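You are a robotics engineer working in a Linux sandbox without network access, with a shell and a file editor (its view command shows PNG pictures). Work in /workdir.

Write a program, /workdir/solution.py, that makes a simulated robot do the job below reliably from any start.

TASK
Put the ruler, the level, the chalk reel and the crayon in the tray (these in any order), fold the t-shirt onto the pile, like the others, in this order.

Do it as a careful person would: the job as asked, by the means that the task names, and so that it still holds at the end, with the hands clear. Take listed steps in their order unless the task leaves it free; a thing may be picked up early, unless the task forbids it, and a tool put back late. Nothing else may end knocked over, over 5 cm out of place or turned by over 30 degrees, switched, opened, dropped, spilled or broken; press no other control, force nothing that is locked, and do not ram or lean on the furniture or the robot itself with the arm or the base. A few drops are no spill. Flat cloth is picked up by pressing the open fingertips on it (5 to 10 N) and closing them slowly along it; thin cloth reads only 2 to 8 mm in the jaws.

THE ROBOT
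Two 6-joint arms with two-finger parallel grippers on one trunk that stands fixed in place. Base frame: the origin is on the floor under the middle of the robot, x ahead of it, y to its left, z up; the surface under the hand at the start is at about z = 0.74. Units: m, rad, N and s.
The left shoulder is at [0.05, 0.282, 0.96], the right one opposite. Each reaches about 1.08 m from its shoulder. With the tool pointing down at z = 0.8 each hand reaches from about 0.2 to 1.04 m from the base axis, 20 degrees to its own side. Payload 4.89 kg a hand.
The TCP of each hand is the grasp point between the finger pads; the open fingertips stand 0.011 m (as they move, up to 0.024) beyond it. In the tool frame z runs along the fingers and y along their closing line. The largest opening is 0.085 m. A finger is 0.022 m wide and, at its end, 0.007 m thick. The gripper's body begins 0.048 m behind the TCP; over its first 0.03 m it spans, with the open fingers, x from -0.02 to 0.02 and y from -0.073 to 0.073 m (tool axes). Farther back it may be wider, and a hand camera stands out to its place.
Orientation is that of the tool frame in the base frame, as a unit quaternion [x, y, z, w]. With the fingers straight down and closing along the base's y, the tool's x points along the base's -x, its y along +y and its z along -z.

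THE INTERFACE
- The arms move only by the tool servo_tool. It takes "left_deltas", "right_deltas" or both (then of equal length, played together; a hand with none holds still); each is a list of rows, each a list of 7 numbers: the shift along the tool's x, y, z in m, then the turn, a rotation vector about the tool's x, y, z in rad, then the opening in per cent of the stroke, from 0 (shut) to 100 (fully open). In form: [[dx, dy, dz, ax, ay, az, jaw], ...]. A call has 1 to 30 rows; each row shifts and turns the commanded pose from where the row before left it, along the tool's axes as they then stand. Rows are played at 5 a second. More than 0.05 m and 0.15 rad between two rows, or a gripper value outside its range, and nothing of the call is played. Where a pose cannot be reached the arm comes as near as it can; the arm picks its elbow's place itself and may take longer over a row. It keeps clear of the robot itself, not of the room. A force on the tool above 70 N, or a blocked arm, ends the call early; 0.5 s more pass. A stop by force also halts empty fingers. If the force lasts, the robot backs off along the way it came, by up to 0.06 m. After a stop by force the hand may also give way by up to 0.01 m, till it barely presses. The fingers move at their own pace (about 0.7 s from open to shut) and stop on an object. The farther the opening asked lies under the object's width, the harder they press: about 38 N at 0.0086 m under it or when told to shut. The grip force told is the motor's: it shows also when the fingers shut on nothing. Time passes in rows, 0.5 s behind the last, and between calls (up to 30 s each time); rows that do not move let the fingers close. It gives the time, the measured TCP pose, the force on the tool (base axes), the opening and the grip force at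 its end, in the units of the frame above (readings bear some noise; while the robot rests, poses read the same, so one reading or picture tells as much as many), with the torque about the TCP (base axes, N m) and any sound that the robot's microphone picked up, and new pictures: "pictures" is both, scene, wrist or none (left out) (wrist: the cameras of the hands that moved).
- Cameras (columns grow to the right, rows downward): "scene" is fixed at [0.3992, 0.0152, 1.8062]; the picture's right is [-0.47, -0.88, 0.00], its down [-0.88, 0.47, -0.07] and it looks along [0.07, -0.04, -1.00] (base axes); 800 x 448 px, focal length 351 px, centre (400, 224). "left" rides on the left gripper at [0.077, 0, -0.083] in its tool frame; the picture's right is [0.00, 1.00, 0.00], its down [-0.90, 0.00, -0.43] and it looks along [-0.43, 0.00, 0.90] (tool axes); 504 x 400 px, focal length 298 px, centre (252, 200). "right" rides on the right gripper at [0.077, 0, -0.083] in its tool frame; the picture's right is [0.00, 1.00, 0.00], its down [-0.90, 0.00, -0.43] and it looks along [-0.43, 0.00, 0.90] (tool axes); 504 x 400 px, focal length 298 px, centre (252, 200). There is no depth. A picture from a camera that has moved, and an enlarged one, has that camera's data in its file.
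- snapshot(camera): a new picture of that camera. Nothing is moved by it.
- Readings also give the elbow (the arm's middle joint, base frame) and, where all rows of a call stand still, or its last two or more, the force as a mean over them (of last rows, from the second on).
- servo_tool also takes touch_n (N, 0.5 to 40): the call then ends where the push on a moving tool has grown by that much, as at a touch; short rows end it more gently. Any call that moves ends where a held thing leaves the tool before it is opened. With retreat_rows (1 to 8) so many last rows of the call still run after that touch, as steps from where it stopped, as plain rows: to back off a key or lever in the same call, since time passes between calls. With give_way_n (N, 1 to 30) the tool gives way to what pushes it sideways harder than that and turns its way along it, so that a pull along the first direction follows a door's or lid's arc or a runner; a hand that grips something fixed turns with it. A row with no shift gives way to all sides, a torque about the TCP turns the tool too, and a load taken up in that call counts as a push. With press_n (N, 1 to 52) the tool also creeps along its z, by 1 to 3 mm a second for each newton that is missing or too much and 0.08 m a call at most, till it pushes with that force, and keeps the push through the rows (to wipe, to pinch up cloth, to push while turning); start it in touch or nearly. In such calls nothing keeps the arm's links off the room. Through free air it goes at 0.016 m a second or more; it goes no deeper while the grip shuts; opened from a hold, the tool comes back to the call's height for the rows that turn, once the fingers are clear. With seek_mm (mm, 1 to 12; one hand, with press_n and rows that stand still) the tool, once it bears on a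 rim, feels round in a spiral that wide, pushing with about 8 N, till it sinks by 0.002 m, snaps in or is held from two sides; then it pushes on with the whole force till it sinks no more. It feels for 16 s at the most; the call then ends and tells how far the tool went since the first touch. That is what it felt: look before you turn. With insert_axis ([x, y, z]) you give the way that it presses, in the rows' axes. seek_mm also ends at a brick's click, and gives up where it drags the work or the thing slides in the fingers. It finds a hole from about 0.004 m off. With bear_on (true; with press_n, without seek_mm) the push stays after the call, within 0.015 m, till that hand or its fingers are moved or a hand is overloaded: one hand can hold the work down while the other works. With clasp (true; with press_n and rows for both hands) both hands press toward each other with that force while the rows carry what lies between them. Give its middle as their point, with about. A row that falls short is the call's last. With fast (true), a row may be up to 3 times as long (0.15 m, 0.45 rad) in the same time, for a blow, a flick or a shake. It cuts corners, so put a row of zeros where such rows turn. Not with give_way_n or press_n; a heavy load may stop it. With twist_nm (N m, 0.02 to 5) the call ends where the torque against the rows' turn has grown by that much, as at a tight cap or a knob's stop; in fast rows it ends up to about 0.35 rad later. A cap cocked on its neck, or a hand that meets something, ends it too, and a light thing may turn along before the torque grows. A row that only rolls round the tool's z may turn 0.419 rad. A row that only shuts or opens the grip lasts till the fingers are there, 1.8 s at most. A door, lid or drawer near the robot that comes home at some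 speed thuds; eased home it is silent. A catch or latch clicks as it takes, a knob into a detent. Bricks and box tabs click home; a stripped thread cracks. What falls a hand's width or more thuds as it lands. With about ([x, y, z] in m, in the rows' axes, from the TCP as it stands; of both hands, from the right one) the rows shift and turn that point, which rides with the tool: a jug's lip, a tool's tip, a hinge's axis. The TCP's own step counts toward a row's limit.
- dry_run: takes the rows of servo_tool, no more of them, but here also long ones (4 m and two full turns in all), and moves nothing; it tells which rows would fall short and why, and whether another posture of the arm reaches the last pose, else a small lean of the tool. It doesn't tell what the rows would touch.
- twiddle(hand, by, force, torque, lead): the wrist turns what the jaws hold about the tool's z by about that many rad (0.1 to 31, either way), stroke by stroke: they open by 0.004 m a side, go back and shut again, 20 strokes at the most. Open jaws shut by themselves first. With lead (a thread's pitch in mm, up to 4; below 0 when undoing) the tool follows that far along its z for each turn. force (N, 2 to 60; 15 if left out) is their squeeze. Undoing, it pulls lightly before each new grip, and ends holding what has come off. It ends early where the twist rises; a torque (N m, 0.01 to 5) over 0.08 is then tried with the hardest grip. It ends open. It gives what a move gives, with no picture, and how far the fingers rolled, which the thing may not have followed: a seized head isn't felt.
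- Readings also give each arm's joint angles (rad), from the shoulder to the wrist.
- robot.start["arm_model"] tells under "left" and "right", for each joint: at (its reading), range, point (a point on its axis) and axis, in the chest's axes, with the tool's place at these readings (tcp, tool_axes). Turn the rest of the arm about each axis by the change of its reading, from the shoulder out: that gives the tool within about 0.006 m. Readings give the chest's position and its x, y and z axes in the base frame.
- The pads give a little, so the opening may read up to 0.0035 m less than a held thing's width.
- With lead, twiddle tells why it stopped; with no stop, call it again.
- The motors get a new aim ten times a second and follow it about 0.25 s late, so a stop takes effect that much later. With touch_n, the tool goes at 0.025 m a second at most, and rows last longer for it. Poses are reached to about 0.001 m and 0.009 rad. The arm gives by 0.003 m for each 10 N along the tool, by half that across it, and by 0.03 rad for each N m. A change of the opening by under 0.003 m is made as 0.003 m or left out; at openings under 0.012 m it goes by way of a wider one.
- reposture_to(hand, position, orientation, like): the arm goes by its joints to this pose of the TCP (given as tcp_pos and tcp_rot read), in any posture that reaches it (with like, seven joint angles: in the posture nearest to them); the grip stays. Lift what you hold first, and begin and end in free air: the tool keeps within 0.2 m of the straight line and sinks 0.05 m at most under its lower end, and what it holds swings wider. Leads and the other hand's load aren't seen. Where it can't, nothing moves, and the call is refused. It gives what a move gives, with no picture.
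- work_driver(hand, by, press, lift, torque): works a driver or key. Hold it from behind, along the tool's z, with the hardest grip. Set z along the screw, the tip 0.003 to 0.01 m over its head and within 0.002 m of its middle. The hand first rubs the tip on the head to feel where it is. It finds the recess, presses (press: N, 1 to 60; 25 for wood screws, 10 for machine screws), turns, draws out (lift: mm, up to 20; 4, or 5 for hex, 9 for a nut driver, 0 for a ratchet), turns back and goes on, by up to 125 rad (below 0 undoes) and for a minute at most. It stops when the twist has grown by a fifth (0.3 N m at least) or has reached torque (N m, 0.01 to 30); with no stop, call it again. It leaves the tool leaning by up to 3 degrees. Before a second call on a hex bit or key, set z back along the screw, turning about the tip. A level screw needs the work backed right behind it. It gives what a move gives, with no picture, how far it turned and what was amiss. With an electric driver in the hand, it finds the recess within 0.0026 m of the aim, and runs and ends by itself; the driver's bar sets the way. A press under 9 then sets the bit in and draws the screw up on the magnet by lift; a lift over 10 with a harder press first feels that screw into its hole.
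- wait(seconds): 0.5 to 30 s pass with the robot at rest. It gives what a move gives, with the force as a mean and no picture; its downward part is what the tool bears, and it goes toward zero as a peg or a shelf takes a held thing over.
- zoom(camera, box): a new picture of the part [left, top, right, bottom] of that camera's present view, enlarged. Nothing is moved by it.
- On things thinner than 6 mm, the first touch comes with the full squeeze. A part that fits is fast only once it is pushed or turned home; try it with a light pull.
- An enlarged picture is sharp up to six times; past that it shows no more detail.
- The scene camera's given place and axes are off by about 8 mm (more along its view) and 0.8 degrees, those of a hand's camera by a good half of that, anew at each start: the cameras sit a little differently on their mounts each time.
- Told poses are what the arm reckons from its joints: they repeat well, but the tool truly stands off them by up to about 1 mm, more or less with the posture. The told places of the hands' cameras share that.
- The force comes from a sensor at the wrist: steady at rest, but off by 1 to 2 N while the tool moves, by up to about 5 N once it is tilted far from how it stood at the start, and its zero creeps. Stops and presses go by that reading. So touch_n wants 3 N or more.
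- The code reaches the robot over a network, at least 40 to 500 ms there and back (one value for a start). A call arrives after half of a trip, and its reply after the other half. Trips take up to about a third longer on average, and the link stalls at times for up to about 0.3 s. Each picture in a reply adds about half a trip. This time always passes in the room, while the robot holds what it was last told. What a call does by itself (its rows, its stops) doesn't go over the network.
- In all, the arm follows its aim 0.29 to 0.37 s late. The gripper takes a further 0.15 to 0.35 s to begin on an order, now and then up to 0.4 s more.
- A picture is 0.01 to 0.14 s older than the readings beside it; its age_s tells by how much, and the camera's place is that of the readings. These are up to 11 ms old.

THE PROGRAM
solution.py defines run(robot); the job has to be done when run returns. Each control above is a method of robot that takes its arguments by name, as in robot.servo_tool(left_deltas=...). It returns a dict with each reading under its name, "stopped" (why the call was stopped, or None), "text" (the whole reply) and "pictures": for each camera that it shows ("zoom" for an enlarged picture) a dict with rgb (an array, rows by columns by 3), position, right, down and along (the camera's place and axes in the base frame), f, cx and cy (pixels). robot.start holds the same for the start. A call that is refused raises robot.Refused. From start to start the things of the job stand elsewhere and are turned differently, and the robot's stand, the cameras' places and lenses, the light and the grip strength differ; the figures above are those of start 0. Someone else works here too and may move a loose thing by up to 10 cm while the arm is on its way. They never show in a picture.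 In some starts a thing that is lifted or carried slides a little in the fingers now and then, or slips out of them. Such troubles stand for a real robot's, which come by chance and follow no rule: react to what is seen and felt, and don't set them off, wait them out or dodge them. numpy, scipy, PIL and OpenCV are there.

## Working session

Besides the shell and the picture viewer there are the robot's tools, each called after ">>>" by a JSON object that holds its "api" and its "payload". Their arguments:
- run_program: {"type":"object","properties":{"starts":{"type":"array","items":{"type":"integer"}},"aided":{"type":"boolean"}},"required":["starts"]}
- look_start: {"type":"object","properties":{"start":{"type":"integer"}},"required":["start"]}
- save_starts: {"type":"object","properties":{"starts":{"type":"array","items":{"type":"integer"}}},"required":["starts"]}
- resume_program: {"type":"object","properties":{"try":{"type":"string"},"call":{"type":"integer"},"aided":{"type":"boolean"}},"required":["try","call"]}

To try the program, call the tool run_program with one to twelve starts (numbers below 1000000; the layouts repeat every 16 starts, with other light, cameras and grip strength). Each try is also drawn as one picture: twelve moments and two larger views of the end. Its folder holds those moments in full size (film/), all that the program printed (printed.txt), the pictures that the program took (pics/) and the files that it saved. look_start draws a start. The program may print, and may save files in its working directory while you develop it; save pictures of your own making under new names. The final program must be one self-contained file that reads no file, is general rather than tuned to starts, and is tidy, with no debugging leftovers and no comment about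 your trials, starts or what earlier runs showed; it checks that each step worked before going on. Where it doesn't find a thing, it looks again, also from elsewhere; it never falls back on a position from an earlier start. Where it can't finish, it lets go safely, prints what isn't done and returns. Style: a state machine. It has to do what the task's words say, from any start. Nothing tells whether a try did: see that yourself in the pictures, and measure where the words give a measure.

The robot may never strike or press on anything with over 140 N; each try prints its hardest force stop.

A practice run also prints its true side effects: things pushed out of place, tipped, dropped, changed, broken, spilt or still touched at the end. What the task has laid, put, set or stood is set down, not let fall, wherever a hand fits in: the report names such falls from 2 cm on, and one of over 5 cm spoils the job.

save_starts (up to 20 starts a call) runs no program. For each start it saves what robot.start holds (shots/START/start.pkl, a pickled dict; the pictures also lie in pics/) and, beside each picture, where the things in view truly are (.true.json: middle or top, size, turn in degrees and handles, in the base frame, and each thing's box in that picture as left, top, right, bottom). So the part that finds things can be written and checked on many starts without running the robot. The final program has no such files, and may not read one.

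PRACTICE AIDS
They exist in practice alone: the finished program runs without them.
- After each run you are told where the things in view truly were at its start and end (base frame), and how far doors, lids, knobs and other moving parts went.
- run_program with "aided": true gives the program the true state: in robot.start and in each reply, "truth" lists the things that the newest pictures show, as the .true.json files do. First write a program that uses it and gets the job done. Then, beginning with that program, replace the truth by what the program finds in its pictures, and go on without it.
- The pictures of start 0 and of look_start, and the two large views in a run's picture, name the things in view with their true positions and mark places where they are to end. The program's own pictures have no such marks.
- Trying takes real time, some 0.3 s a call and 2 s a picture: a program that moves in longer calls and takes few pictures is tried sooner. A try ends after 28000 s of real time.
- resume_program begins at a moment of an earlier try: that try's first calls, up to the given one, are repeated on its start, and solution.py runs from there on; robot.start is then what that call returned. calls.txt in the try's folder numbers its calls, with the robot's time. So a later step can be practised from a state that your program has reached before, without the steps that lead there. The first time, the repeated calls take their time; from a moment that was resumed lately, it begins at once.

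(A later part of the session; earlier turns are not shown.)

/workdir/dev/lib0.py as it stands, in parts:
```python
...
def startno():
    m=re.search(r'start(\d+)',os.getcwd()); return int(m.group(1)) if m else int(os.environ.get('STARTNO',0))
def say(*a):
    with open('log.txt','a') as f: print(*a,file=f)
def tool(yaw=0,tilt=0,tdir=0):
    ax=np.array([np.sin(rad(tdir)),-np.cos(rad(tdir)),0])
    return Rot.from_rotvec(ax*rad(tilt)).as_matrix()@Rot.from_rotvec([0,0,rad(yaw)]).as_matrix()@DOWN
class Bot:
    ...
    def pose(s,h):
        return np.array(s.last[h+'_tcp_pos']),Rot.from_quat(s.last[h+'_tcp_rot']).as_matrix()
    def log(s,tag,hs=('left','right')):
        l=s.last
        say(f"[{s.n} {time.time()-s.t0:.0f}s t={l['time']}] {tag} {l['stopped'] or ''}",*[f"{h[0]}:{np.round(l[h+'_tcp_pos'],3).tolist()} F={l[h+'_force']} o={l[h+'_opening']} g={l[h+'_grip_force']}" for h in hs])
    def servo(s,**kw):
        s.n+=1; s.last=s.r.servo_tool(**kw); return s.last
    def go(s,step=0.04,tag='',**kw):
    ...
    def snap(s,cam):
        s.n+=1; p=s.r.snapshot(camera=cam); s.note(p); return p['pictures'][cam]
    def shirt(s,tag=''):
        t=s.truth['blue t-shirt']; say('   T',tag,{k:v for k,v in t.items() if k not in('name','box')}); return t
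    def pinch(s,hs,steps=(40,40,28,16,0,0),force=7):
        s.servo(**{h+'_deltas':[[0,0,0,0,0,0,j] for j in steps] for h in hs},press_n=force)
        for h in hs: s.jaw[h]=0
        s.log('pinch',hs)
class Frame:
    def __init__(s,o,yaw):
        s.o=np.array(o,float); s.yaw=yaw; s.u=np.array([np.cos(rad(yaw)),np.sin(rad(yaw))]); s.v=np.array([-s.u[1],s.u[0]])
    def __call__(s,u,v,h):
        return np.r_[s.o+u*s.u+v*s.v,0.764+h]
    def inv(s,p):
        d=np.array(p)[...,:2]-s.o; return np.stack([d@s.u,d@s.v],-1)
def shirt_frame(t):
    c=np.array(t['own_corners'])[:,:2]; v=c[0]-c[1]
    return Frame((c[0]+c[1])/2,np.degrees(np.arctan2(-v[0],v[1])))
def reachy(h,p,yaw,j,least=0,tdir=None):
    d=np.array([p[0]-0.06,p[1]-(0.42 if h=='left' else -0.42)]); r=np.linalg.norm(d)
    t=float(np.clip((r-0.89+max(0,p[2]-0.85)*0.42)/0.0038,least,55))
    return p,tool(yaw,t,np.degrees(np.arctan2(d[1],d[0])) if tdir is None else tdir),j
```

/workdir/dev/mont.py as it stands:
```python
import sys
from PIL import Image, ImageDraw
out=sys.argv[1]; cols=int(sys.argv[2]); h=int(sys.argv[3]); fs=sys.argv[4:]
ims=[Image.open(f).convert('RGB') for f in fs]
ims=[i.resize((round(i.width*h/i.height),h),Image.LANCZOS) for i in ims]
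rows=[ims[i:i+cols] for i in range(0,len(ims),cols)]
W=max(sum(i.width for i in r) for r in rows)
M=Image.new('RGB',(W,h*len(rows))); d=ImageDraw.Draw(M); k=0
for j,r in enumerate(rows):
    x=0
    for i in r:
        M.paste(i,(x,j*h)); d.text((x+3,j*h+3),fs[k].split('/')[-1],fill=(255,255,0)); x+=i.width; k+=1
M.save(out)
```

>>> {"api": "run_program", "payload": {"starts": [12,15,0,11,4,8], "aided": true}}

```text
start 12: the program ran to its end; ended at 90 s after 38 calls; force stops 0; side effects: none; picture: runs/005_start12/film.png
truly, at the start (base frame, m): ruler middle [0.265, 0.253, 0.748], turned 83.0 degrees; tray top [0.535, 0.246, 0.744], turned 76.0 degrees; level middle [0.36, 0.356, 0.749], turned 93.0 degrees; chalk reel middle [0.346, 0.25, 0.755], turned -171.0 degrees; crayon middle [0.306, 0.151, 0.748], turned -13.0 degrees; blue t-shirt middle [0.585, -0.219, 0.742], its own corners (two of the hem, then the upper outer ends) [[0.205, 0.01, 0.742], [0.231, -0.487, 0.742], [0.786, -0.571, 0.741], [0.748, 0.152, 0.742]], the middle of its top edge [0.898, -0.203, 0.742], 100% lying open; tray middle [0.535, 0.246, 0.76], turned -104.0 degrees
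truly, at the end (base frame, m): ruler middle [0.265, 0.253, 0.748], turned 83.0 degrees; tray top [0.535, 0.246, 0.744], turned 76.0 degrees; level middle [0.36, 0.356, 0.749], turned 93.0 degrees; chalk reel middle [0.346, 0.25, 0.755], turned -171.0 degrees; crayon middle [0.306, 0.151, 0.748], turned -13.0 degrees; blue t-shirt middle [0.446, -0.204, 0.76], its own corners (two of the hem, then the upper outer ends) [[0.352, -0.324, 0.742], [0.426, -0.095, 0.741], [0.532, -0.147, 0.741], [0.543, -0.267, 0.745]], the middle of its top edge [0.665, -0.2, 0.742], 28% lying open; folded blue t-shirt middle [0.394, -0.664, 0.769], turned -89.0 degrees; folded blue t-shirt middle [0.411, -0.659, 0.749], turned -91.0 degrees; tray middle [0.535, 0.246, 0.76], turned -104.0 degrees

start 15: the program ran to its end; ended at 84 s after 38 calls; force stops 0; side effects: none; picture: runs/005_start15/film.png
truly, at the start (base frame, m): ruler middle [0.273, 0.201, 0.748], turned -21.0 degrees; tray top [0.495, 0.086, 0.744], turned 86.0 degrees; level middle [0.38, 0.302, 0.749], turned 166.0 degrees; chalk reel middle [0.287, 0.064, 0.755], turned -10.0 degrees; crayon middle [0.317, -0.02, 0.748], turned -8.0 degrees; blue t-shirt middle [0.585, -0.319, 0.742], its own corners (two of the hem, then the upper outer ends) [[0.205, -0.09, 0.742], [0.232, -0.587, 0.742], [0.786, -0.671, 0.741], [0.748, 0.052, 0.742]], the middle of its top edge [0.898, -0.302, 0.742], 100% lying open; tray middle [0.495, 0.086, 0.76], turned -94.0 degrees
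truly, at the end (base frame, m): ruler middle [0.273, 0.201, 0.748], turned -21.0 degrees; tray top [0.495, 0.086, 0.744], turned 86.0 degrees; level middle [0.38, 0.302, 0.749], turned 166.0 degrees; chalk reel middle [0.287, 0.064, 0.755], turned -10.0 degrees; crayon middle [0.317, -0.02, 0.748], turned -8.0 degrees; blue t-shirt middle [0.442, -0.264, 0.757], its own corners (two of the hem, then the upper outer ends) [[0.317, -0.25, 0.75], [0.435, -0.168, 0.742], [0.53, -0.196, 0.741], [0.531, -0.324, 0.745]], the middle of its top edge [0.667, -0.248, 0.742], 29% lying open; folded blue t-shirt middle [0.394, -0.764, 0.769], turned -89.0 degrees; folded blue t-shirt middle [0.411, -0.759, 0.749], turned -91.0 degrees; tray middle [0.495, 0.086, 0.76], turned -94.0 degrees

start 0: the program ran to its end; ended at 104 s after 38 calls; force stops 0; side effects: none; picture: runs/005_start0/film.png
truly, at the start (base frame, m): ruler middle [0.542, 0.306, 0.748], turned -35.0 degrees; tray top [0.662, 0.126, 0.744], turned 89.0 degrees; level middle [0.49, 0.175, 0.749], turned 1.0 degrees; chalk reel middle [0.414, 0.048, 0.755], turned -6.0 degrees; crayon middle [0.479, -0.02, 0.748], turned 0.0 degrees; blue t-shirt middle [0.735, -0.319, 0.742], its own corners (two of the hem, then the upper outer ends) [[0.355, -0.09, 0.742], [0.381, -0.587, 0.742], [0.936, -0.671, 0.741], [0.898, 0.052, 0.742]], the middle of its top edge [1.048, -0.303, 0.742], 100% lying open; tray middle [0.662, 0.126, 0.76], turned -91.0 degrees
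truly, at the end (base frame, m): ruler middle [0.542, 0.306, 0.748], turned -35.0 degrees; tray top [0.662, 0.126, 0.744], turned 89.0 degrees; level middle [0.49, 0.175, 0.749], turned 1.0 degrees; chalk reel middle [0.414, 0.048, 0.755], turned -6.0 degrees; crayon middle [0.479, -0.02, 0.748], turned 0.0 degrees; blue t-shirt middle [0.555, -0.757, 0.804], its own corners (two of the hem, then the upper outer ends) [[0.574, -0.773, 0.781], [0.717, -0.696, 0.781], [0.724, -0.738, 0.793], [0.672, -0.669, 0.78]], the middle of its top edge [0.686, -0.773, 0.812], 22% lying open; folded blue t-shirt middle [0.543, -0.764, 0.769], turned -89.0 degrees; folded blue t-shirt middle [0.561, -0.759, 0.749], turned -91.0 degrees; tray middle [0.662, 0.126, 0.76], turned -91.0 degrees

start 11: the program ran to its end; ended at 68 s after 34 calls; force stops 0; side effects: none; picture: runs/005_start11/film.png
truly, at the start (base frame, m): ruler middle [0.383, 0.271, 0.748], turned -114.0 degrees; tray top [0.532, 0.102, 0.744], turned 91.0 degrees; level middle [0.29, 0.077, 0.749], turned 10.0 degrees; chalk reel middle [0.248, 0.0, 0.755], turned -7.0 degrees; crayon middle [0.318, -0.094, 0.748], turned -15.0 degrees; blue t-shirt middle [0.585, -0.369, 0.742], its own corners (two of the hem, then the upper outer ends) [[0.205, -0.14, 0.742], [0.232, -0.637, 0.742], [0.786, -0.721, 0.741], [0.748, 0.002, 0.742]], the middle of its top edge [0.898, -0.352, 0.742], 100% lying open; tray middle [0.532, 0.102, 0.76], turned -89.0 degrees
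truly, at the end (base frame, m): ruler middle [0.383, 0.271, 0.748], turned -114.0 degrees; tray top [0.532, 0.102, 0.744], turned 91.0 degrees; level middle [0.29, 0.077, 0.749], turned 10.0 degrees; chalk reel middle [0.248, 0.0, 0.755], turned -7.0 degrees; crayon middle [0.318, -0.094, 0.748], turned -15.0 degrees; blue t-shirt middle [0.453, -0.337, 0.756], its own corners (two of the hem, then the upper outer ends) [[0.355, -0.395, 0.753], [0.538, -0.298, 0.752], [0.54, -0.274, 0.741], [0.537, -0.372, 0.756]], the middle of its top edge [0.643, -0.371, 0.742], 27% lying open; folded blue t-shirt middle [0.394, -0.814, 0.769], turned -89.0 degrees; folded blue t-shirt middle [0.411, -0.809, 0.749], turned -91.0 degrees; tray middle [0.532, 0.102, 0.76], turned -89.0 degrees

start 4: the program ran to its end; ended at 87 s after 38 calls; force stops 0; side effects: none; picture: runs/005_start4/film.png
truly, at the start (base frame, m): ruler middle [0.396, 0.22, 0.752], turned 6.0 degrees; tray top [0.616, 0.193, 0.744], turned 87.0 degrees; level middle [0.426, 0.161, 0.749], turned 3.0 degrees; chalk reel middle [0.443, 0.088, 0.755], turned 12.0 degrees; crayon middle [0.399, 0.352, 0.748], turned -19.0 degrees; blue t-shirt middle [0.685, -0.219, 0.742], its own corners (two of the hem, then the upper outer ends) [[0.305, 0.01, 0.742], [0.331, -0.487, 0.742], [0.886, -0.571, 0.741], [0.848, 0.152, 0.742]], the middle of its top edge [0.998, -0.203, 0.742], 100% lying open; tray middle [0.616, 0.193, 0.76], turned -93.0 degrees
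truly, at the end (base frame, m): ruler middle [0.396, 0.22, 0.752], turned 6.0 degrees; tray top [0.616, 0.193, 0.744], turned 87.0 degrees; level middle [0.426, 0.161, 0.749], turned 3.0 degrees; chalk reel middle [0.443, 0.088, 0.755], turned 12.0 degrees; crayon middle [0.399, 0.352, 0.748], turned -19.0 degrees; blue t-shirt middle [0.46, -0.229, 0.756], its own corners (two of the hem, then the upper outer ends) [[0.379, -0.251, 0.745], [0.493, -0.15, 0.745], [0.541, -0.162, 0.741], [0.556, -0.265, 0.745]], the middle of its top edge [0.683, -0.199, 0.742], 30% lying open; folded blue t-shirt middle [0.494, -0.664, 0.769], turned -89.0 degrees; folded blue t-shirt middle [0.511, -0.659, 0.749], turned -91.0 degrees; tray middle [0.616, 0.193, 0.76], turned -93.0 degrees

start 8: the program ran to its end; ended at 88 s after 38 calls; force stops 0; side effects: none; picture: runs/005_start8/film.png
truly, at the start (base frame, m): ruler middle [0.436, 0.398, 0.748], turned -172.0 degrees; tray top [0.619, 0.248, 0.744], turned 76.0 degrees; level middle [0.419, 0.254, 0.749], turned 151.0 degrees; chalk reel middle [0.341, 0.145, 0.755], turned -6.0 degrees; crayon middle [0.394, 0.058, 0.748], turned -21.0 degrees; blue t-shirt middle [0.685, -0.219, 0.742], its own corners (two of the hem, then the upper outer ends) [[0.305, 0.01, 0.742], [0.331, -0.487, 0.742], [0.886, -0.571, 0.741], [0.848, 0.152, 0.742]], the middle of its top edge [0.998, -0.203, 0.742], 100% lying open; tray middle [0.619, 0.248, 0.76], turned -104.0 degrees
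truly, at the end (base frame, m): ruler middle [0.436, 0.398, 0.748], turned -172.0 degrees; chalk reel middle [0.341, 0.145, 0.755], turned -6.0 degrees; crayon middle [0.394, 0.058, 0.748], turned -21.0 degrees; blue t-shirt middle [0.448, -0.207, 0.759], its own corners (two of the hem, then the upper outer ends) [[0.308, -0.258, 0.742], [0.37, -0.089, 0.741], [0.542, -0.143, 0.741], [0.556, -0.266, 0.745]], the middle of its top edge [0.673, -0.204, 0.742], 29% lying open; folded blue t-shirt middle [0.494, -0.664, 0.769], turned -89.0 degrees; folded blue t-shirt middle [0.511, -0.659, 0.749], turned -91.0 degrees; tray middle [0.619, 0.248, 0.76], turned -104.0 degrees
```

```bash
cd /workdir; cut -c1-330 runs/005_start12/log.txt; grep -h SHORT runs/005_start*/log.txt
```

```text
   T  {'centre': [0.585, -0.219, 0.742], 'corners': [[0.205, 0.01, 0.742], [0.231, -0.487, 0.742], [0.777, -0.582, 0.742], [0.738, 0.161, 0.742]], 'top_z': 0.747, 'own_corners': [[0.205, 0.01, 0.742], [0.231, -0.487, 0.742], [0.786, -0.571, 0.741], [0.748, 0.152, 0.742]], 'lies_open': 1.0, 'neck': [0.898, -0.203, 0.742]}
[1 17s t=4.7] go   l:[0.541, 0.004, 0.768] F=[-0.2, 0.0, 0.3] o=0.0336 g=0.0 r:[0.564, -0.445, 0.768] F=[0.3, 0.3, 0.8] o=0.0339 g=0.1
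[2 200s t=12.8] pinch  l:[0.541, 0.003, 0.766] F=[-0.9, -1.3, 6.5] o=0.0048 g=9.0 r:[0.564, -0.444, 0.766] F=[-0.8, 0.5, 7.3] o=0.0038 g=30.9
[3 285s t=16.6] go   l:[0.656, 0.015, 1.081] F=[-0.7, -1.2, -1.0] o=0.0048 g=8.1 r:[0.681, -0.446, 1.082] F=[-0.1, 1.6, -0.6] o=0.0035 g=31.4
[4 368s t=20.7] go   l:[0.329, -0.003, 0.776] F=[0.8, -1.0, 1.0] o=0.0048 g=7.9 r:[0.352, -0.462, 0.777] F=[0.8, 1.1, 0.7] o=0.0035 g=30.4
[5 388s t=22.2] go   l:[0.329, -0.003, 0.776] F=[-0.1, 0.1, 0.6] o=0.0218 g=0.1 r:[0.352, -0.462, 0.776] F=[0.3, 0.4, 0.6] o=0.0218 g=0.1
[6 402s t=24.0] go   l:[0.329, -0.003, 0.876] F=[-0.3, 0.2, -0.2] o=0.0218 g=0.1 r:[0.352, -0.463, 0.876] F=[-0.3, 0.1, -0.3] o=0.0218 g=0.1
[7 405s t=27.4] go   l:[0.451, 0.3, 1.049] F=[-0.6, -0.3, 0.1] o=0.0851 g=0.1 r:[0.44, -0.228, 1.165] F=[-0.1, -0.7, 0.0] o=0.0851 g=0.0
   T half {'centre': [0.491, -0.227, 0.746], 'corners': [[0.319, 0.013, 0.758], [0.343, -0.482, 0.758], [0.592, -0.52, 0.756], [0.557, 0.088, 0.755]], 'top_z': 0.767, 'own_corners': [[0.614, 0.026, 0.742], [0.62, -0.465, 0.742], [0.543, -0.494, 0.741], [0.544, 0.047, 0.741]], 'lies_open': 0.53, 'neck': [0.669, -0.22, 0.742]}
[9 414s t=31.7] go   l:[0.627, -0.078, 0.774] F=[-0.1, 0.3, 0.7] o=0.0339 g=0.0 r:[0.359, -0.092, 0.774] F=[-0.3, 0.2, 0.8] o=0.0346 g=0.1
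[10 528s t=39.6] pinch  l:[0.628, -0.078, 0.769] F=[-1.6, -0.8, 7.5] o=0.0045 g=8.2 r:[0.36, -0.091, 0.768] F=[-0.7, -1.1, 8.3] o=0.0045 g=5.9
[12 590s t=43.7] go   l:[0.633, -0.116, 1.28] F=[-2.9, 0.8, -0.7] o=0.0038 g=6.3 r:[0.356, -0.13, 1.281] F=[1.8, -0.3, -1.3] o=0.0035 g=4.0
[15 633s t=47.8] go   l:[0.644, -0.358, 1.035] F=[-3.5, 1.9, -0.7] o=0.0038 g=6.4 r:[0.366, -0.371, 1.035] F=[2.7, 0.4, 0.1] o=0.0035 g=4.0
[17 670s t=51.7] go   l:[0.632, -0.076, 0.783] F=[-2.2, -0.7, 0.4] o=0.0038 g=5.5 r:[0.353, -0.091, 0.784] F=[2.0, -0.5, 0.7] o=0.0035 g=3.5
[19 694s t=53.8] go   l:[0.632, -0.076, 0.783] F=[-0.3, 0.0, 0.3] o=0.0208 g=0.1 r:[0.353, -0.092, 0.784] F=[0.0, -0.4, 0.5] o=0.0218 g=0.0
[20 705s t=55.7] go   l:[0.632, -0.077, 0.883] F=[-0.3, 0.0, -0.3] o=0.0208 g=0.0 r:[0.352, -0.092, 0.883] F=[0.1, -0.2, -0.2] o=0.0218 g=0.1
[21 708s t=59.0] go   l:[0.45, 0.299, 1.051] F=[-0.3, -0.4, 0.0] o=0.0851 g=0.1 r:[0.439, -0.227, 1.084] F=[-0.3, -0.1, 0.2] o=0.0851 g=0.1
   T sides {'centre': [0.446, -0.204, 0.76], 'corners': [[0.35, -0.096, 0.763], [0.277, -0.303, 0.771], [0.666, -0.322, 0.754], [0.635, -0.06, 0.754]], 'top_z': 0.825, 'own_corners': [[0.352, -0.324, 0.742], [0.426, -0.095, 0.741], [0.532, -0.147, 0.741], [0.543, -0.267, 0.745]], 'lies_open': 0.28, 'neck': [0.665, -0.2, 0.742]}
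corners in G [[0.017, 0.135], [-0.066, -0.067], [0.321, -0.107], [0.304, 0.156]]
[23 714s t=62.1] go   r:[0.512, -0.29, 0.784] F=[-0.5, -0.1, 0.4] o=0.0346 g=0.1
[24 748s t=66.4] pinch  r:[0.511, -0.29, 0.768] F=[-1.4, 0.0, 8.0] o=0.0 g=25.0
[26 768s t=70.8] go   r:[0.377, -0.514, 0.833] F=[0.0, 0.5, 0.5] o=0.0 g=25.6
[27 772s t=74.1] go   l:[0.503, -0.124, 0.914] F=[-0.7, 1.9, -0.8] o=0.0851 g=0.0
[29 778s t=76.4] go   r:[0.379, -0.664, 0.833] F=[0.3, 0.1, 0.4] o=0.0 g=25.0
[32 782s t=78.9] go   r:[0.38, -0.76, 0.819] F=[-0.1, 0.1, 0.1] o=0.0 g=24.9
[33 783s t=80.5] go   r:[0.38, -0.76, 0.819] F=[-0.1, 0.0, 0.5] o=0.0208 g=0.1
[34 786s t=82.2] go   r:[0.38, -0.76, 0.919] F=[-0.3, -0.2, -0.3] o=0.0208 g=0.1
[35 789s t=85.5] go   l:[0.449, 0.3, 1.048] F=[0.1, -0.5, 0.0] o=0.0851 g=0.0 r:[0.329, -0.666, 1.125] F=[0.0, -0.2, -0.4] o=0.0851 g=0.1
   T end {'centre': [0.446, -0.204, 0.76], 'corners': [[0.35, -0.096, 0.763], [0.277, -0.303, 0.77], [0.666, -0.323, 0.754], [0.635, -0.06, 0.754]], 'top_z': 0.825, 'own_corners': [[0.352, -0.324, 0.742], [0.426, -0.095, 0.741], [0.532, -0.147, 0.741], [0.543, -0.267, 0.745]], 'lies_open': 0.28, 'neck': [0.665, -0.2, 0.742]}
[37 794s t=89.4] go   r:[0.384, -0.404, 0.864] F=[0.0, -0.3, 0.9] o=0.0851 g=0.1
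```

```bash
cd /workdir; grep -h pinch runs/005_start*/log.txt | sed 's/F=\[[^]]*\]//g'; cd runs; python3 ../dev/mont.py /workdir/v/m.png 4 320 $(ls 005_start12/pics/*right.png | sed -n 2,8p) $(ls 005_start0/pics/*right.png | sed -n '7,12p')  $(ls 005_start0/pics/*left.png | sed -n '2,3p') $(ls 005_start11/pics/*right.png | sed -n '7p')
```

```text
[2 139s t=11.9] pinch  l:[0.691, -0.097, 0.766]  o=0.0051 g=5.5 r:[0.714, -0.546, 0.766]  o=0.0045 g=5.2
[10 435s t=39.9] pinch  l:[0.694, -0.182, 0.767]  o=0.0048 g=7.0 r:[0.424, -0.195, 0.768]  o=0.0045 g=4.1
[24 724s t=72.5] pinch  r:[0.425, -0.262, 0.776]  o=0.0045 g=38.0
[2 103s t=7.3] pinch  l:[0.541, -0.146, 0.766]  o=0.0036 g=43.7 r:[0.565, -0.595, 0.766]  o=0.004 g=44.5
[10 452s t=32.1] pinch  l:[0.625, -0.227, 0.768]  o=0.004 g=15.9 r:[0.358, -0.242, 0.768]  o=0.0072 g=21.7
[24 710s t=54.1] pinch  r:[0.652, -0.408, 0.773]  o=0.0 g=33.7
[2 200s t=12.8] pinch  l:[0.541, 0.003, 0.766]  o=0.0048 g=9.0 r:[0.564, -0.444, 0.766]  o=0.0038 g=30.9
[10 528s t=39.6] pinch  l:[0.628, -0.078, 0.769]  o=0.0045 g=8.2 r:[0.36, -0.091, 0.768]  o=0.0045 g=5.9
[24 748s t=66.4] pinch  r:[0.511, -0.29, 0.768]  o=0.0 g=25.0
[2 178s t=11.7] pinch  l:[0.541, -0.096, 0.767]  o=0.0044 g=5.6 r:[0.565, -0.545, 0.766]  o=0.0055 g=5.2
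[10 445s t=37.2] pinch  l:[0.628, -0.175, 0.767]  o=0.0055 g=5.6 r:[0.357, -0.19, 0.768]  o=0.0044 g=5.5
[24 670s t=61.9] pinch  r:[0.511, -0.354, 0.768]  o=0.0 g=23.2
[2 75s t=7.5] pinch  l:[0.641, 0.003, 0.767]  o=0.004 g=26.5 r:[0.664, -0.446, 0.766]  o=0.0043 g=27.0
[10 430s t=33.5] pinch  l:[0.646, -0.081, 0.768]  o=0.004 g=10.0 r:[0.375, -0.096, 0.768]  o=0.0065 g=5.9
[24 647s t=60.2] pinch  r:[0.662, -0.205, 0.771]  o=0.0 g=21.5
[2 149s t=13.2] pinch  l:[0.641, 0.003, 0.766]  o=0.0035 g=28.8 r:[0.665, -0.446, 0.766]  o=0.0046 g=7.9
[10 382s t=40.2] pinch  l:[0.645, -0.082, 0.766]  o=0.0049 g=3.8 r:[0.375, -0.095, 0.768]  o=0.0049 g=4.5
[24 601s t=65.8] pinch  r:[0.529, -0.294, 0.772]  o=0.0 g=20.8
```

View /workdir/v/m.png

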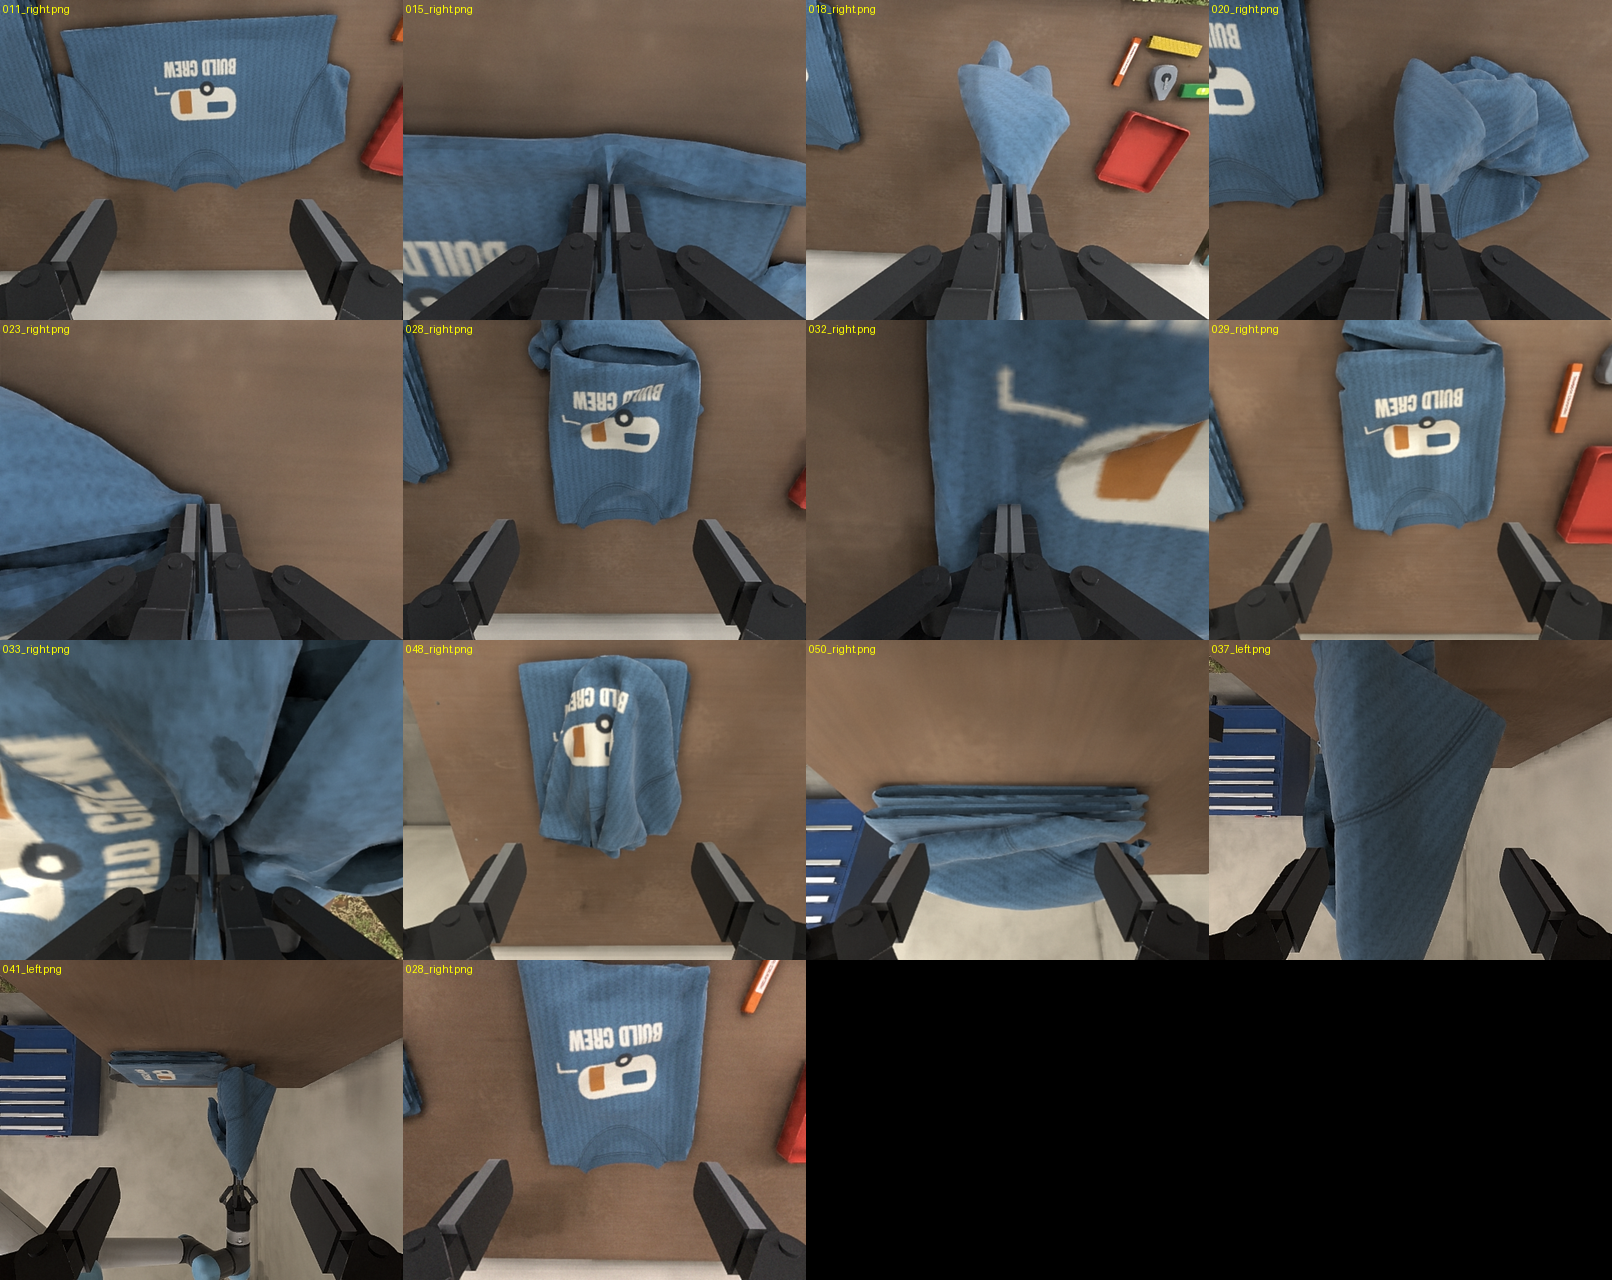

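```bash
cd /workdir; python3 - <<'E'
s=open('dev/lib0.py').read()
a=s.index("    def pinch("); e=s.index("class Frame")
s=s[:a]+'''    def pinch(s,hs,J=50,force=9,n=3):
        s.servo(**{h+'_deltas':[[0,0,0,0,0,0,J]]*5 for h in hs},press_n=force); s.log('press',hs)
        steps=[*np.linspace(J,16,n+1)[1:].tolist(),0,0]
        s.servo(**{h+'_deltas':[[0,0,0,0,0,0,j] for j in steps] for h in hs},press_n=force)
        for h in hs: s.jaw[h]=0
        s.log('pinch',hs)
'''+s[e:]
open('dev/lib0.py','w').write(s)
E
cat > dev/e4.py <<'E'
def run(robot):
    b=Bot(robot); F=shirt_frame(b.shirt()); n=startno()
    P={12:dict(T='mid',th=0.05,J=50,f=10),15:dict(T='mid',th=0.09,J=65,f=10),0:dict(T='walk',J=50,f=15),11:dict(T='mid',th=0.05,J=65,f=7),4:dict(T='walk',J=80,f=10),8:dict(T='obl',th=0.055,J=65,f=15)}[n]
    def both(ws,**kw): b.go(left=[w[0] for w in ws],right=[w[1] for w in ws],**kw)
    def grab(w,hs=('left','right'),dz=0.004,J=P['J'],f=P['f'],up=0.08):
        b.go(**{h:[(p+[0,0,up],R,J),(p+[0,0,dz],R,J)] for h,(p,R,j) in zip(hs,w)}); b.pinch(hs,J,f)
    def release(hs=('left','right'),up=0.08):
        b.go(**{h:[(None,None,28),(b.pose(h)[0]+[0,0,up],None,28)] for h in hs},step=0.03)
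    def look(p,tag,R=tool()):
        b.go(left=([0.45,0.3,1.05],tool(-90),100),right=(p,R,100)); b.snap('right'); return b.shirt(tag)
    def mid(u,h,j,half=0.23,v=0):
        return reachy('left',F(u,v+half,h),F.yaw-90,j),reachy('right',F(u,v-half,h),F.yaw+90,j)
    uf=max(0.0,0.34-F.o[0])
    grab(mid(0.34,0,0,0.225),J=40,f=7,dz=0.003)
    both([mid(0.35,0.05,0),mid(uf+0.40,0.33,0)],step=0.04)
    both([mid(uf+0.32,0.27,0),mid(uf+0.06,0.03,0),mid(uf,0.01,0)],step=0.03)
    release(); t=look(F(uf+0.1,0,0.40),'half')
    G=Frame(F(uf,0,0)[:2],F.yaw); dv=0.05 if F.o[1]<-0.3 else 0
    def line(v,h,j,s=0.003):
        return reachy('left',G(0.29+s,v,h),G.yaw-180,j,tdir=-72),reachy('right',G(0.03-s,v,h),G.yaw,j)
    grab(line(0.14,0,0,0),dz=0.005); b.snap('right'); b.snap('left')
    rev=P.get('rev',0.27)
    both([line(0.14,0.05,0),line(0.12+dv,0.51,0)],step=0.04); b.snap('right')
    both([line(0.09+dv,0.48,0),line(-0.14+dv,rev,0)],step=0.03); b.snap('right')
    both([line(0.0+dv,0.17,0),line(0.14+dv,0.02,0)],step=0.03)
    release(); t=look(G(0.14,dv,0.32),'sides')
    c=G.inv(np.array(t['corners'])); say('corners in G',np.round(c,3).tolist())
    vs=np.sort(c[:,1]); vr=np.clip(vs[:2].mean(),dv-0.2,dv-0.08); vl=dv+0.145; vm=(vl+vr)/2
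    Pf=Frame(F.o+[0.444-0.268,-0.664+0.2385],1.0); Pf=Frame(Pf(-0.186,0,0)[:2],1.0)
    R=('right',); e=vr+0.025-vm
    def watch(): b.go(left=([Pf(0.17,0,0)[0]+0.1,Pf(0,0.55,0)[1],0.95],tool(-90,45,-90),100))
    if P['T'] in('mid','obl'):
        u=0.17 if P['T']=='mid' else 0.11; th=P['th']
        grab([(G(u,vr+0.025,0),tool(G.yaw),0)],R,0.012); b.snap('right')
        b.go(right=[(G(u,vr,0.03),tool(G.yaw),0),(Pf(u,0.24,0.03),tool(1),0),(Pf(u,0.15,th),tool(1),0)],step=0.03); b.snap('right'); watch(); b.snap('left')
        b.go(right=[(Pf(u,0.05,th),tool(1),0)],step=0.03); b.snap('left')
        b.go(right=[(Pf(u,e,0.05),tool(1),0)],step=0.03); b.snap('left'); release(R)
    if P['T']=='walk':
        grab([(G(0.17,vr+0.025,0),tool(G.yaw),0)],R,0.012); b.snap('right')
        b.go(right=[(G(0.17,vr,0.015),tool(G.yaw),0),(Pf(0.17,0.19,0.015),tool(1),0)],step=0.03); release(R); look(Pf(0.12,0.25,0.32),'beside')
        grab([(Pf(0.05,0.195,0),tool(1),0)],R,0.012)
        b.go(right=[(Pf(0.05,0.18,0.06),tool(1),0),(Pf(0.05,0.10,0.05),tool(1),0)],step=0.03); release(R); t=look(Pf(0.12,0.25,0.32),'corner')
        c=Pf.inv(np.array(t['corners'])); say('corners in P',np.round(c,3).tolist()); q=c[np.argmax(c[:,0]-c[:,1])]+[-0.05,0.02]
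        grab([(Pf(*q,0),tool(1),0)],R,0.02)
        b.go(right=[(Pf(q[0],q[1]-0.01,0.06),tool(1),0),(Pf(0.29,0.03,0.05),tool(1),0)],step=0.03); release(R); t=look(Pf(0.12,0.2,0.32),'corner')
        c=Pf.inv(np.array(t['corners'])); say('corners in P',np.round(c,3).tolist()); q=c[np.argsort(c[:,1])[:2]].mean(0)+[0,0.025]
        grab([(Pf(*q,0.04),tool(1),0)],R,0.012)
        b.go(right=[(Pf(q[0],q[1]-0.02,0.055),tool(1),0),(Pf(0.17,e,0.055),tool(1),0)],step=0.03); release(R)
    look(Pf(0.12,0,0.36),'end')
    b.go(right=(Pf(0.18,0.26,0.10),tool(-90,35,-90),100)); b.snap('right')
E
cat dev/lib0.py dev/e4.py > solution.py; for s in 12 15 0 11 4 8; do STARTNO=$s python3 dev/fake.py $s; done
```

```text
start 12
 time 66 calls 25
start 15
 time 68 calls 25
start 0
 time 97 calls 40
start 11
 time 69 calls 25
start 4
 time 96 calls 40
start 8
 time 66 calls 25
```

>>> {"api": "run_program", "payload": {"starts": [12,15,0,11,4,8], "aided": true}}

```text
start 12: the program ran to its end; ended at 90 s after 38 calls; force stops 0; side effects: none; picture: runs/006_start12/film.png
truly, at the start (base frame, m): ruler middle [0.265, 0.253, 0.748], turned 83.0 degrees; tray top [0.535, 0.246, 0.744], turned 76.0 degrees; level middle [0.36, 0.356, 0.749], turned 93.0 degrees; chalk reel middle [0.346, 0.25, 0.755], turned -171.0 degrees; crayon middle [0.306, 0.151, 0.748], turned -13.0 degrees; blue t-shirt middle [0.585, -0.219, 0.742], its own corners (two of the hem, then the upper outer ends) [[0.205, 0.01, 0.742], [0.231, -0.487, 0.742], [0.786, -0.571, 0.741], [0.748, 0.152, 0.742]], the middle of its top edge [0.898, -0.203, 0.742], 100% lying open; tray middle [0.535, 0.246, 0.76], turned -104.0 degrees
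truly, at the end (base frame, m): ruler middle [0.265, 0.253, 0.748], turned 83.0 degrees; tray top [0.535, 0.246, 0.744], turned 76.0 degrees; level middle [0.36, 0.356, 0.749], turned 93.0 degrees; chalk reel middle [0.346, 0.25, 0.755], turned -171.0 degrees; crayon middle [0.306, 0.151, 0.748], turned -13.0 degrees; blue t-shirt middle [0.355, -0.648, 0.764], its own corners (two of the hem, then the upper outer ends) [[0.512, -0.598, 0.741], [0.498, -0.636, 0.768], [0.415, -0.569, 0.741], [0.389, -0.695, 0.774]], the middle of its top edge [0.518, -0.64, 0.782], 24% lying open; tray middle [0.535, 0.246, 0.76], turned -104.0 degrees; folded blue t-shirt middle [0.419, -0.774, 0.749], turned -83.0 degrees

start 15: the program ran to its end; ended at 87 s after 38 calls; force stops 0; side effects: none; picture: runs/006_start15/film.png
truly, at the start (base frame, m): ruler middle [0.273, 0.201, 0.748], turned -21.0 degrees; tray top [0.495, 0.086, 0.744], turned 86.0 degrees; level middle [0.38, 0.302, 0.749], turned 166.0 degrees; chalk reel middle [0.287, 0.064, 0.755], turned -10.0 degrees; crayon middle [0.317, -0.02, 0.748], turned -8.0 degrees; blue t-shirt middle [0.585, -0.319, 0.742], its own corners (two of the hem, then the upper outer ends) [[0.205, -0.09, 0.742], [0.232, -0.587, 0.742], [0.786, -0.671, 0.741], [0.748, 0.052, 0.742]], the middle of its top edge [0.898, -0.302, 0.742], 100% lying open; tray middle [0.495, 0.086, 0.76], turned -94.0 degrees
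truly, at the end (base frame, m): ruler middle [0.273, 0.201, 0.748], turned -21.0 degrees; tray top [0.495, 0.086, 0.744], turned 86.0 degrees; level middle [0.38, 0.302, 0.749], turned 166.0 degrees; chalk reel middle [0.287, 0.064, 0.755], turned -10.0 degrees; crayon middle [0.317, -0.02, 0.748], turned -8.0 degrees; blue t-shirt middle [0.366, -0.744, 0.793], its own corners (two of the hem, then the upper outer ends) [[0.498, -0.626, 0.781], [0.504, -0.785, 0.784], [0.419, -0.7, 0.786], [0.375, -0.779, 0.785]], the middle of its top edge [0.53, -0.759, 0.782], 24% lying open; folded blue t-shirt middle [0.394, -0.764, 0.769], turned -89.0 degrees; folded blue t-shirt middle [0.411, -0.759, 0.749], turned -91.0 degrees; tray middle [0.495, 0.086, 0.76], turned -94.0 degrees

start 0: the program ran to its end; ended at 160 s after 52 calls; force stops 0; side effects: none; picture: runs/006_start0/film.png
truly, at the start (base frame, m): ruler middle [0.542, 0.306, 0.748], turned -35.0 degrees; tray top [0.662, 0.126, 0.744], turned 89.0 degrees; level middle [0.49, 0.175, 0.749], turned 1.0 degrees; chalk reel middle [0.414, 0.048, 0.755], turned -6.0 degrees; crayon middle [0.479, -0.02, 0.748], turned 0.0 degrees; blue t-shirt middle [0.735, -0.319, 0.742], its own corners (two of the hem, then the upper outer ends) [[0.355, -0.09, 0.742], [0.381, -0.587, 0.742], [0.936, -0.671, 0.741], [0.898, 0.052, 0.742]], the middle of its top edge [1.048, -0.303, 0.742], 100% lying open; tray middle [0.662, 0.126, 0.76], turned -91.0 degrees
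truly, at the end (base frame, m): ruler middle [0.542, 0.306, 0.748], turned -35.0 degrees; tray top [0.662, 0.126, 0.744], turned 89.0 degrees; level middle [0.49, 0.175, 0.749], turned 1.0 degrees; chalk reel middle [0.414, 0.048, 0.755], turned -6.0 degrees; crayon middle [0.479, -0.02, 0.748], turned 0.0 degrees; blue t-shirt middle [0.516, -0.75, 0.767], its own corners (two of the hem, then the upper outer ends) [[0.679, -0.677, 0.742], [0.647, -0.732, 0.759], [0.592, -0.669, 0.741], [0.554, -0.79, 0.772]], the middle of its top edge [0.676, -0.751, 0.768], 24% lying open; folded blue t-shirt middle [0.56, -0.865, 0.749], turned -94.0 degrees; tray middle [0.662, 0.126, 0.76], turned -91.0 degrees

start 11: the program ran to its end; ended at 84 s after 38 calls; force stops 0; side effects: none; picture: runs/006_start11/film.png
truly, at the start (base frame, m): ruler middle [0.383, 0.271, 0.748], turned -114.0 degrees; tray top [0.532, 0.102, 0.744], turned 91.0 degrees; level middle [0.29, 0.077, 0.749], turned 10.0 degrees; chalk reel middle [0.248, 0.0, 0.755], turned -7.0 degrees; crayon middle [0.318, -0.094, 0.748], turned -15.0 degrees; blue t-shirt middle [0.585, -0.369, 0.742], its own corners (two of the hem, then the upper outer ends) [[0.205, -0.14, 0.742], [0.232, -0.637, 0.742], [0.786, -0.721, 0.741], [0.748, 0.002, 0.742]], the middle of its top edge [0.898, -0.352, 0.742], 100% lying open; tray middle [0.532, 0.102, 0.76], turned -89.0 degrees
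truly, at the end (base frame, m): ruler middle [0.383, 0.271, 0.748], turned -114.0 degrees; tray top [0.532, 0.102, 0.744], turned 91.0 degrees; level middle [0.29, 0.077, 0.749], turned 10.0 degrees; chalk reel middle [0.248, 0.0, 0.755], turned -7.0 degrees; crayon middle [0.318, -0.094, 0.748], turned -15.0 degrees; blue t-shirt middle [0.359, -0.813, 0.772], its own corners (two of the hem, then the upper outer ends) [[0.513, -0.732, 0.742], [0.494, -0.843, 0.761], [0.423, -0.771, 0.762], [0.39, -0.867, 0.772]], the middle of its top edge [0.52, -0.801, 0.761], 24% lying open; folded blue t-shirt middle [0.418, -0.879, 0.749], turned -85.0 degrees; tray middle [0.532, 0.102, 0.76], turned -89.0 degrees

start 4: the program ran to its end; ended at 134 s after 52 calls; force stops 0; side effects: none; picture: runs/006_start4/film.png
truly, at the start (base frame, m): ruler middle [0.396, 0.22, 0.752], turned 6.0 degrees; tray top [0.616, 0.193, 0.744], turned 87.0 degrees; level middle [0.426, 0.161, 0.749], turned 3.0 degrees; chalk reel middle [0.443, 0.088, 0.755], turned 12.0 degrees; crayon middle [0.399, 0.352, 0.748], turned -19.0 degrees; blue t-shirt middle [0.685, -0.219, 0.742], its own corners (two of the hem, then the upper outer ends) [[0.305, 0.01, 0.742], [0.331, -0.487, 0.742], [0.886, -0.571, 0.741], [0.848, 0.152, 0.742]], the middle of its top edge [0.998, -0.203, 0.742], 100% lying open; tray middle [0.616, 0.193, 0.76], turned -93.0 degrees
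truly, at the end (base frame, m): ruler middle [0.396, 0.22, 0.752], turned 6.0 degrees; tray top [0.616, 0.193, 0.744], turned 87.0 degrees; level middle [0.426, 0.161, 0.749], turned 3.0 degrees; chalk reel middle [0.443, 0.088, 0.755], turned 12.0 degrees; crayon middle [0.399, 0.352, 0.748], turned -19.0 degrees; blue t-shirt middle [0.477, -0.679, 0.776], its own corners (two of the hem, then the upper outer ends) [[0.647, -0.605, 0.742], [0.597, -0.714, 0.762], [0.51, -0.631, 0.762], [0.513, -0.711, 0.766]], the middle of its top edge [0.639, -0.701, 0.77], 24% lying open; folded blue t-shirt middle [0.51, -0.749, 0.749], turned -98.0 degrees; tray middle [0.616, 0.193, 0.76], turned -93.0 degrees

start 8: the program ran to its end; ended at 89 s after 38 calls; force stops 0; side effects: none; picture: runs/006_start8/film.png
truly, at the start (base frame, m): ruler middle [0.436, 0.398, 0.748], turned -172.0 degrees; tray top [0.619, 0.248, 0.744], turned 76.0 degrees; level middle [0.419, 0.254, 0.749], turned 151.0 degrees; chalk reel middle [0.341, 0.145, 0.755], turned -6.0 degrees; crayon middle [0.394, 0.058, 0.748], turned -21.0 degrees; blue t-shirt middle [0.685, -0.219, 0.742], its own corners (two of the hem, then the upper outer ends) [[0.305, 0.01, 0.742], [0.331, -0.487, 0.742], [0.886, -0.571, 0.741], [0.848, 0.152, 0.742]], the middle of its top edge [0.998, -0.203, 0.742], 100% lying open; tray middle [0.619, 0.248, 0.76], turned -104.0 degrees
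truly, at the end (base frame, m): ruler middle [0.436, 0.398, 0.748], turned -172.0 degrees; chalk reel middle [0.341, 0.145, 0.755], turned -6.0 degrees; crayon middle [0.394, 0.058, 0.748], turned -21.0 degrees; blue t-shirt middle [0.431, -0.649, 0.79], its own corners (two of the hem, then the upper outer ends) [[0.562, -0.527, 0.767], [0.561, -0.65, 0.79], [0.47, -0.582, 0.781], [0.469, -0.692, 0.796]], the middle of its top edge [0.592, -0.618, 0.787], 24% lying open; folded blue t-shirt middle [0.511, -0.661, 0.749], turned -91.0 degrees; folded blue t-shirt middle [0.5, -0.682, 0.769], turned -85.0 degrees; tray middle [0.619, 0.248, 0.76], turned -104.0 degrees
```

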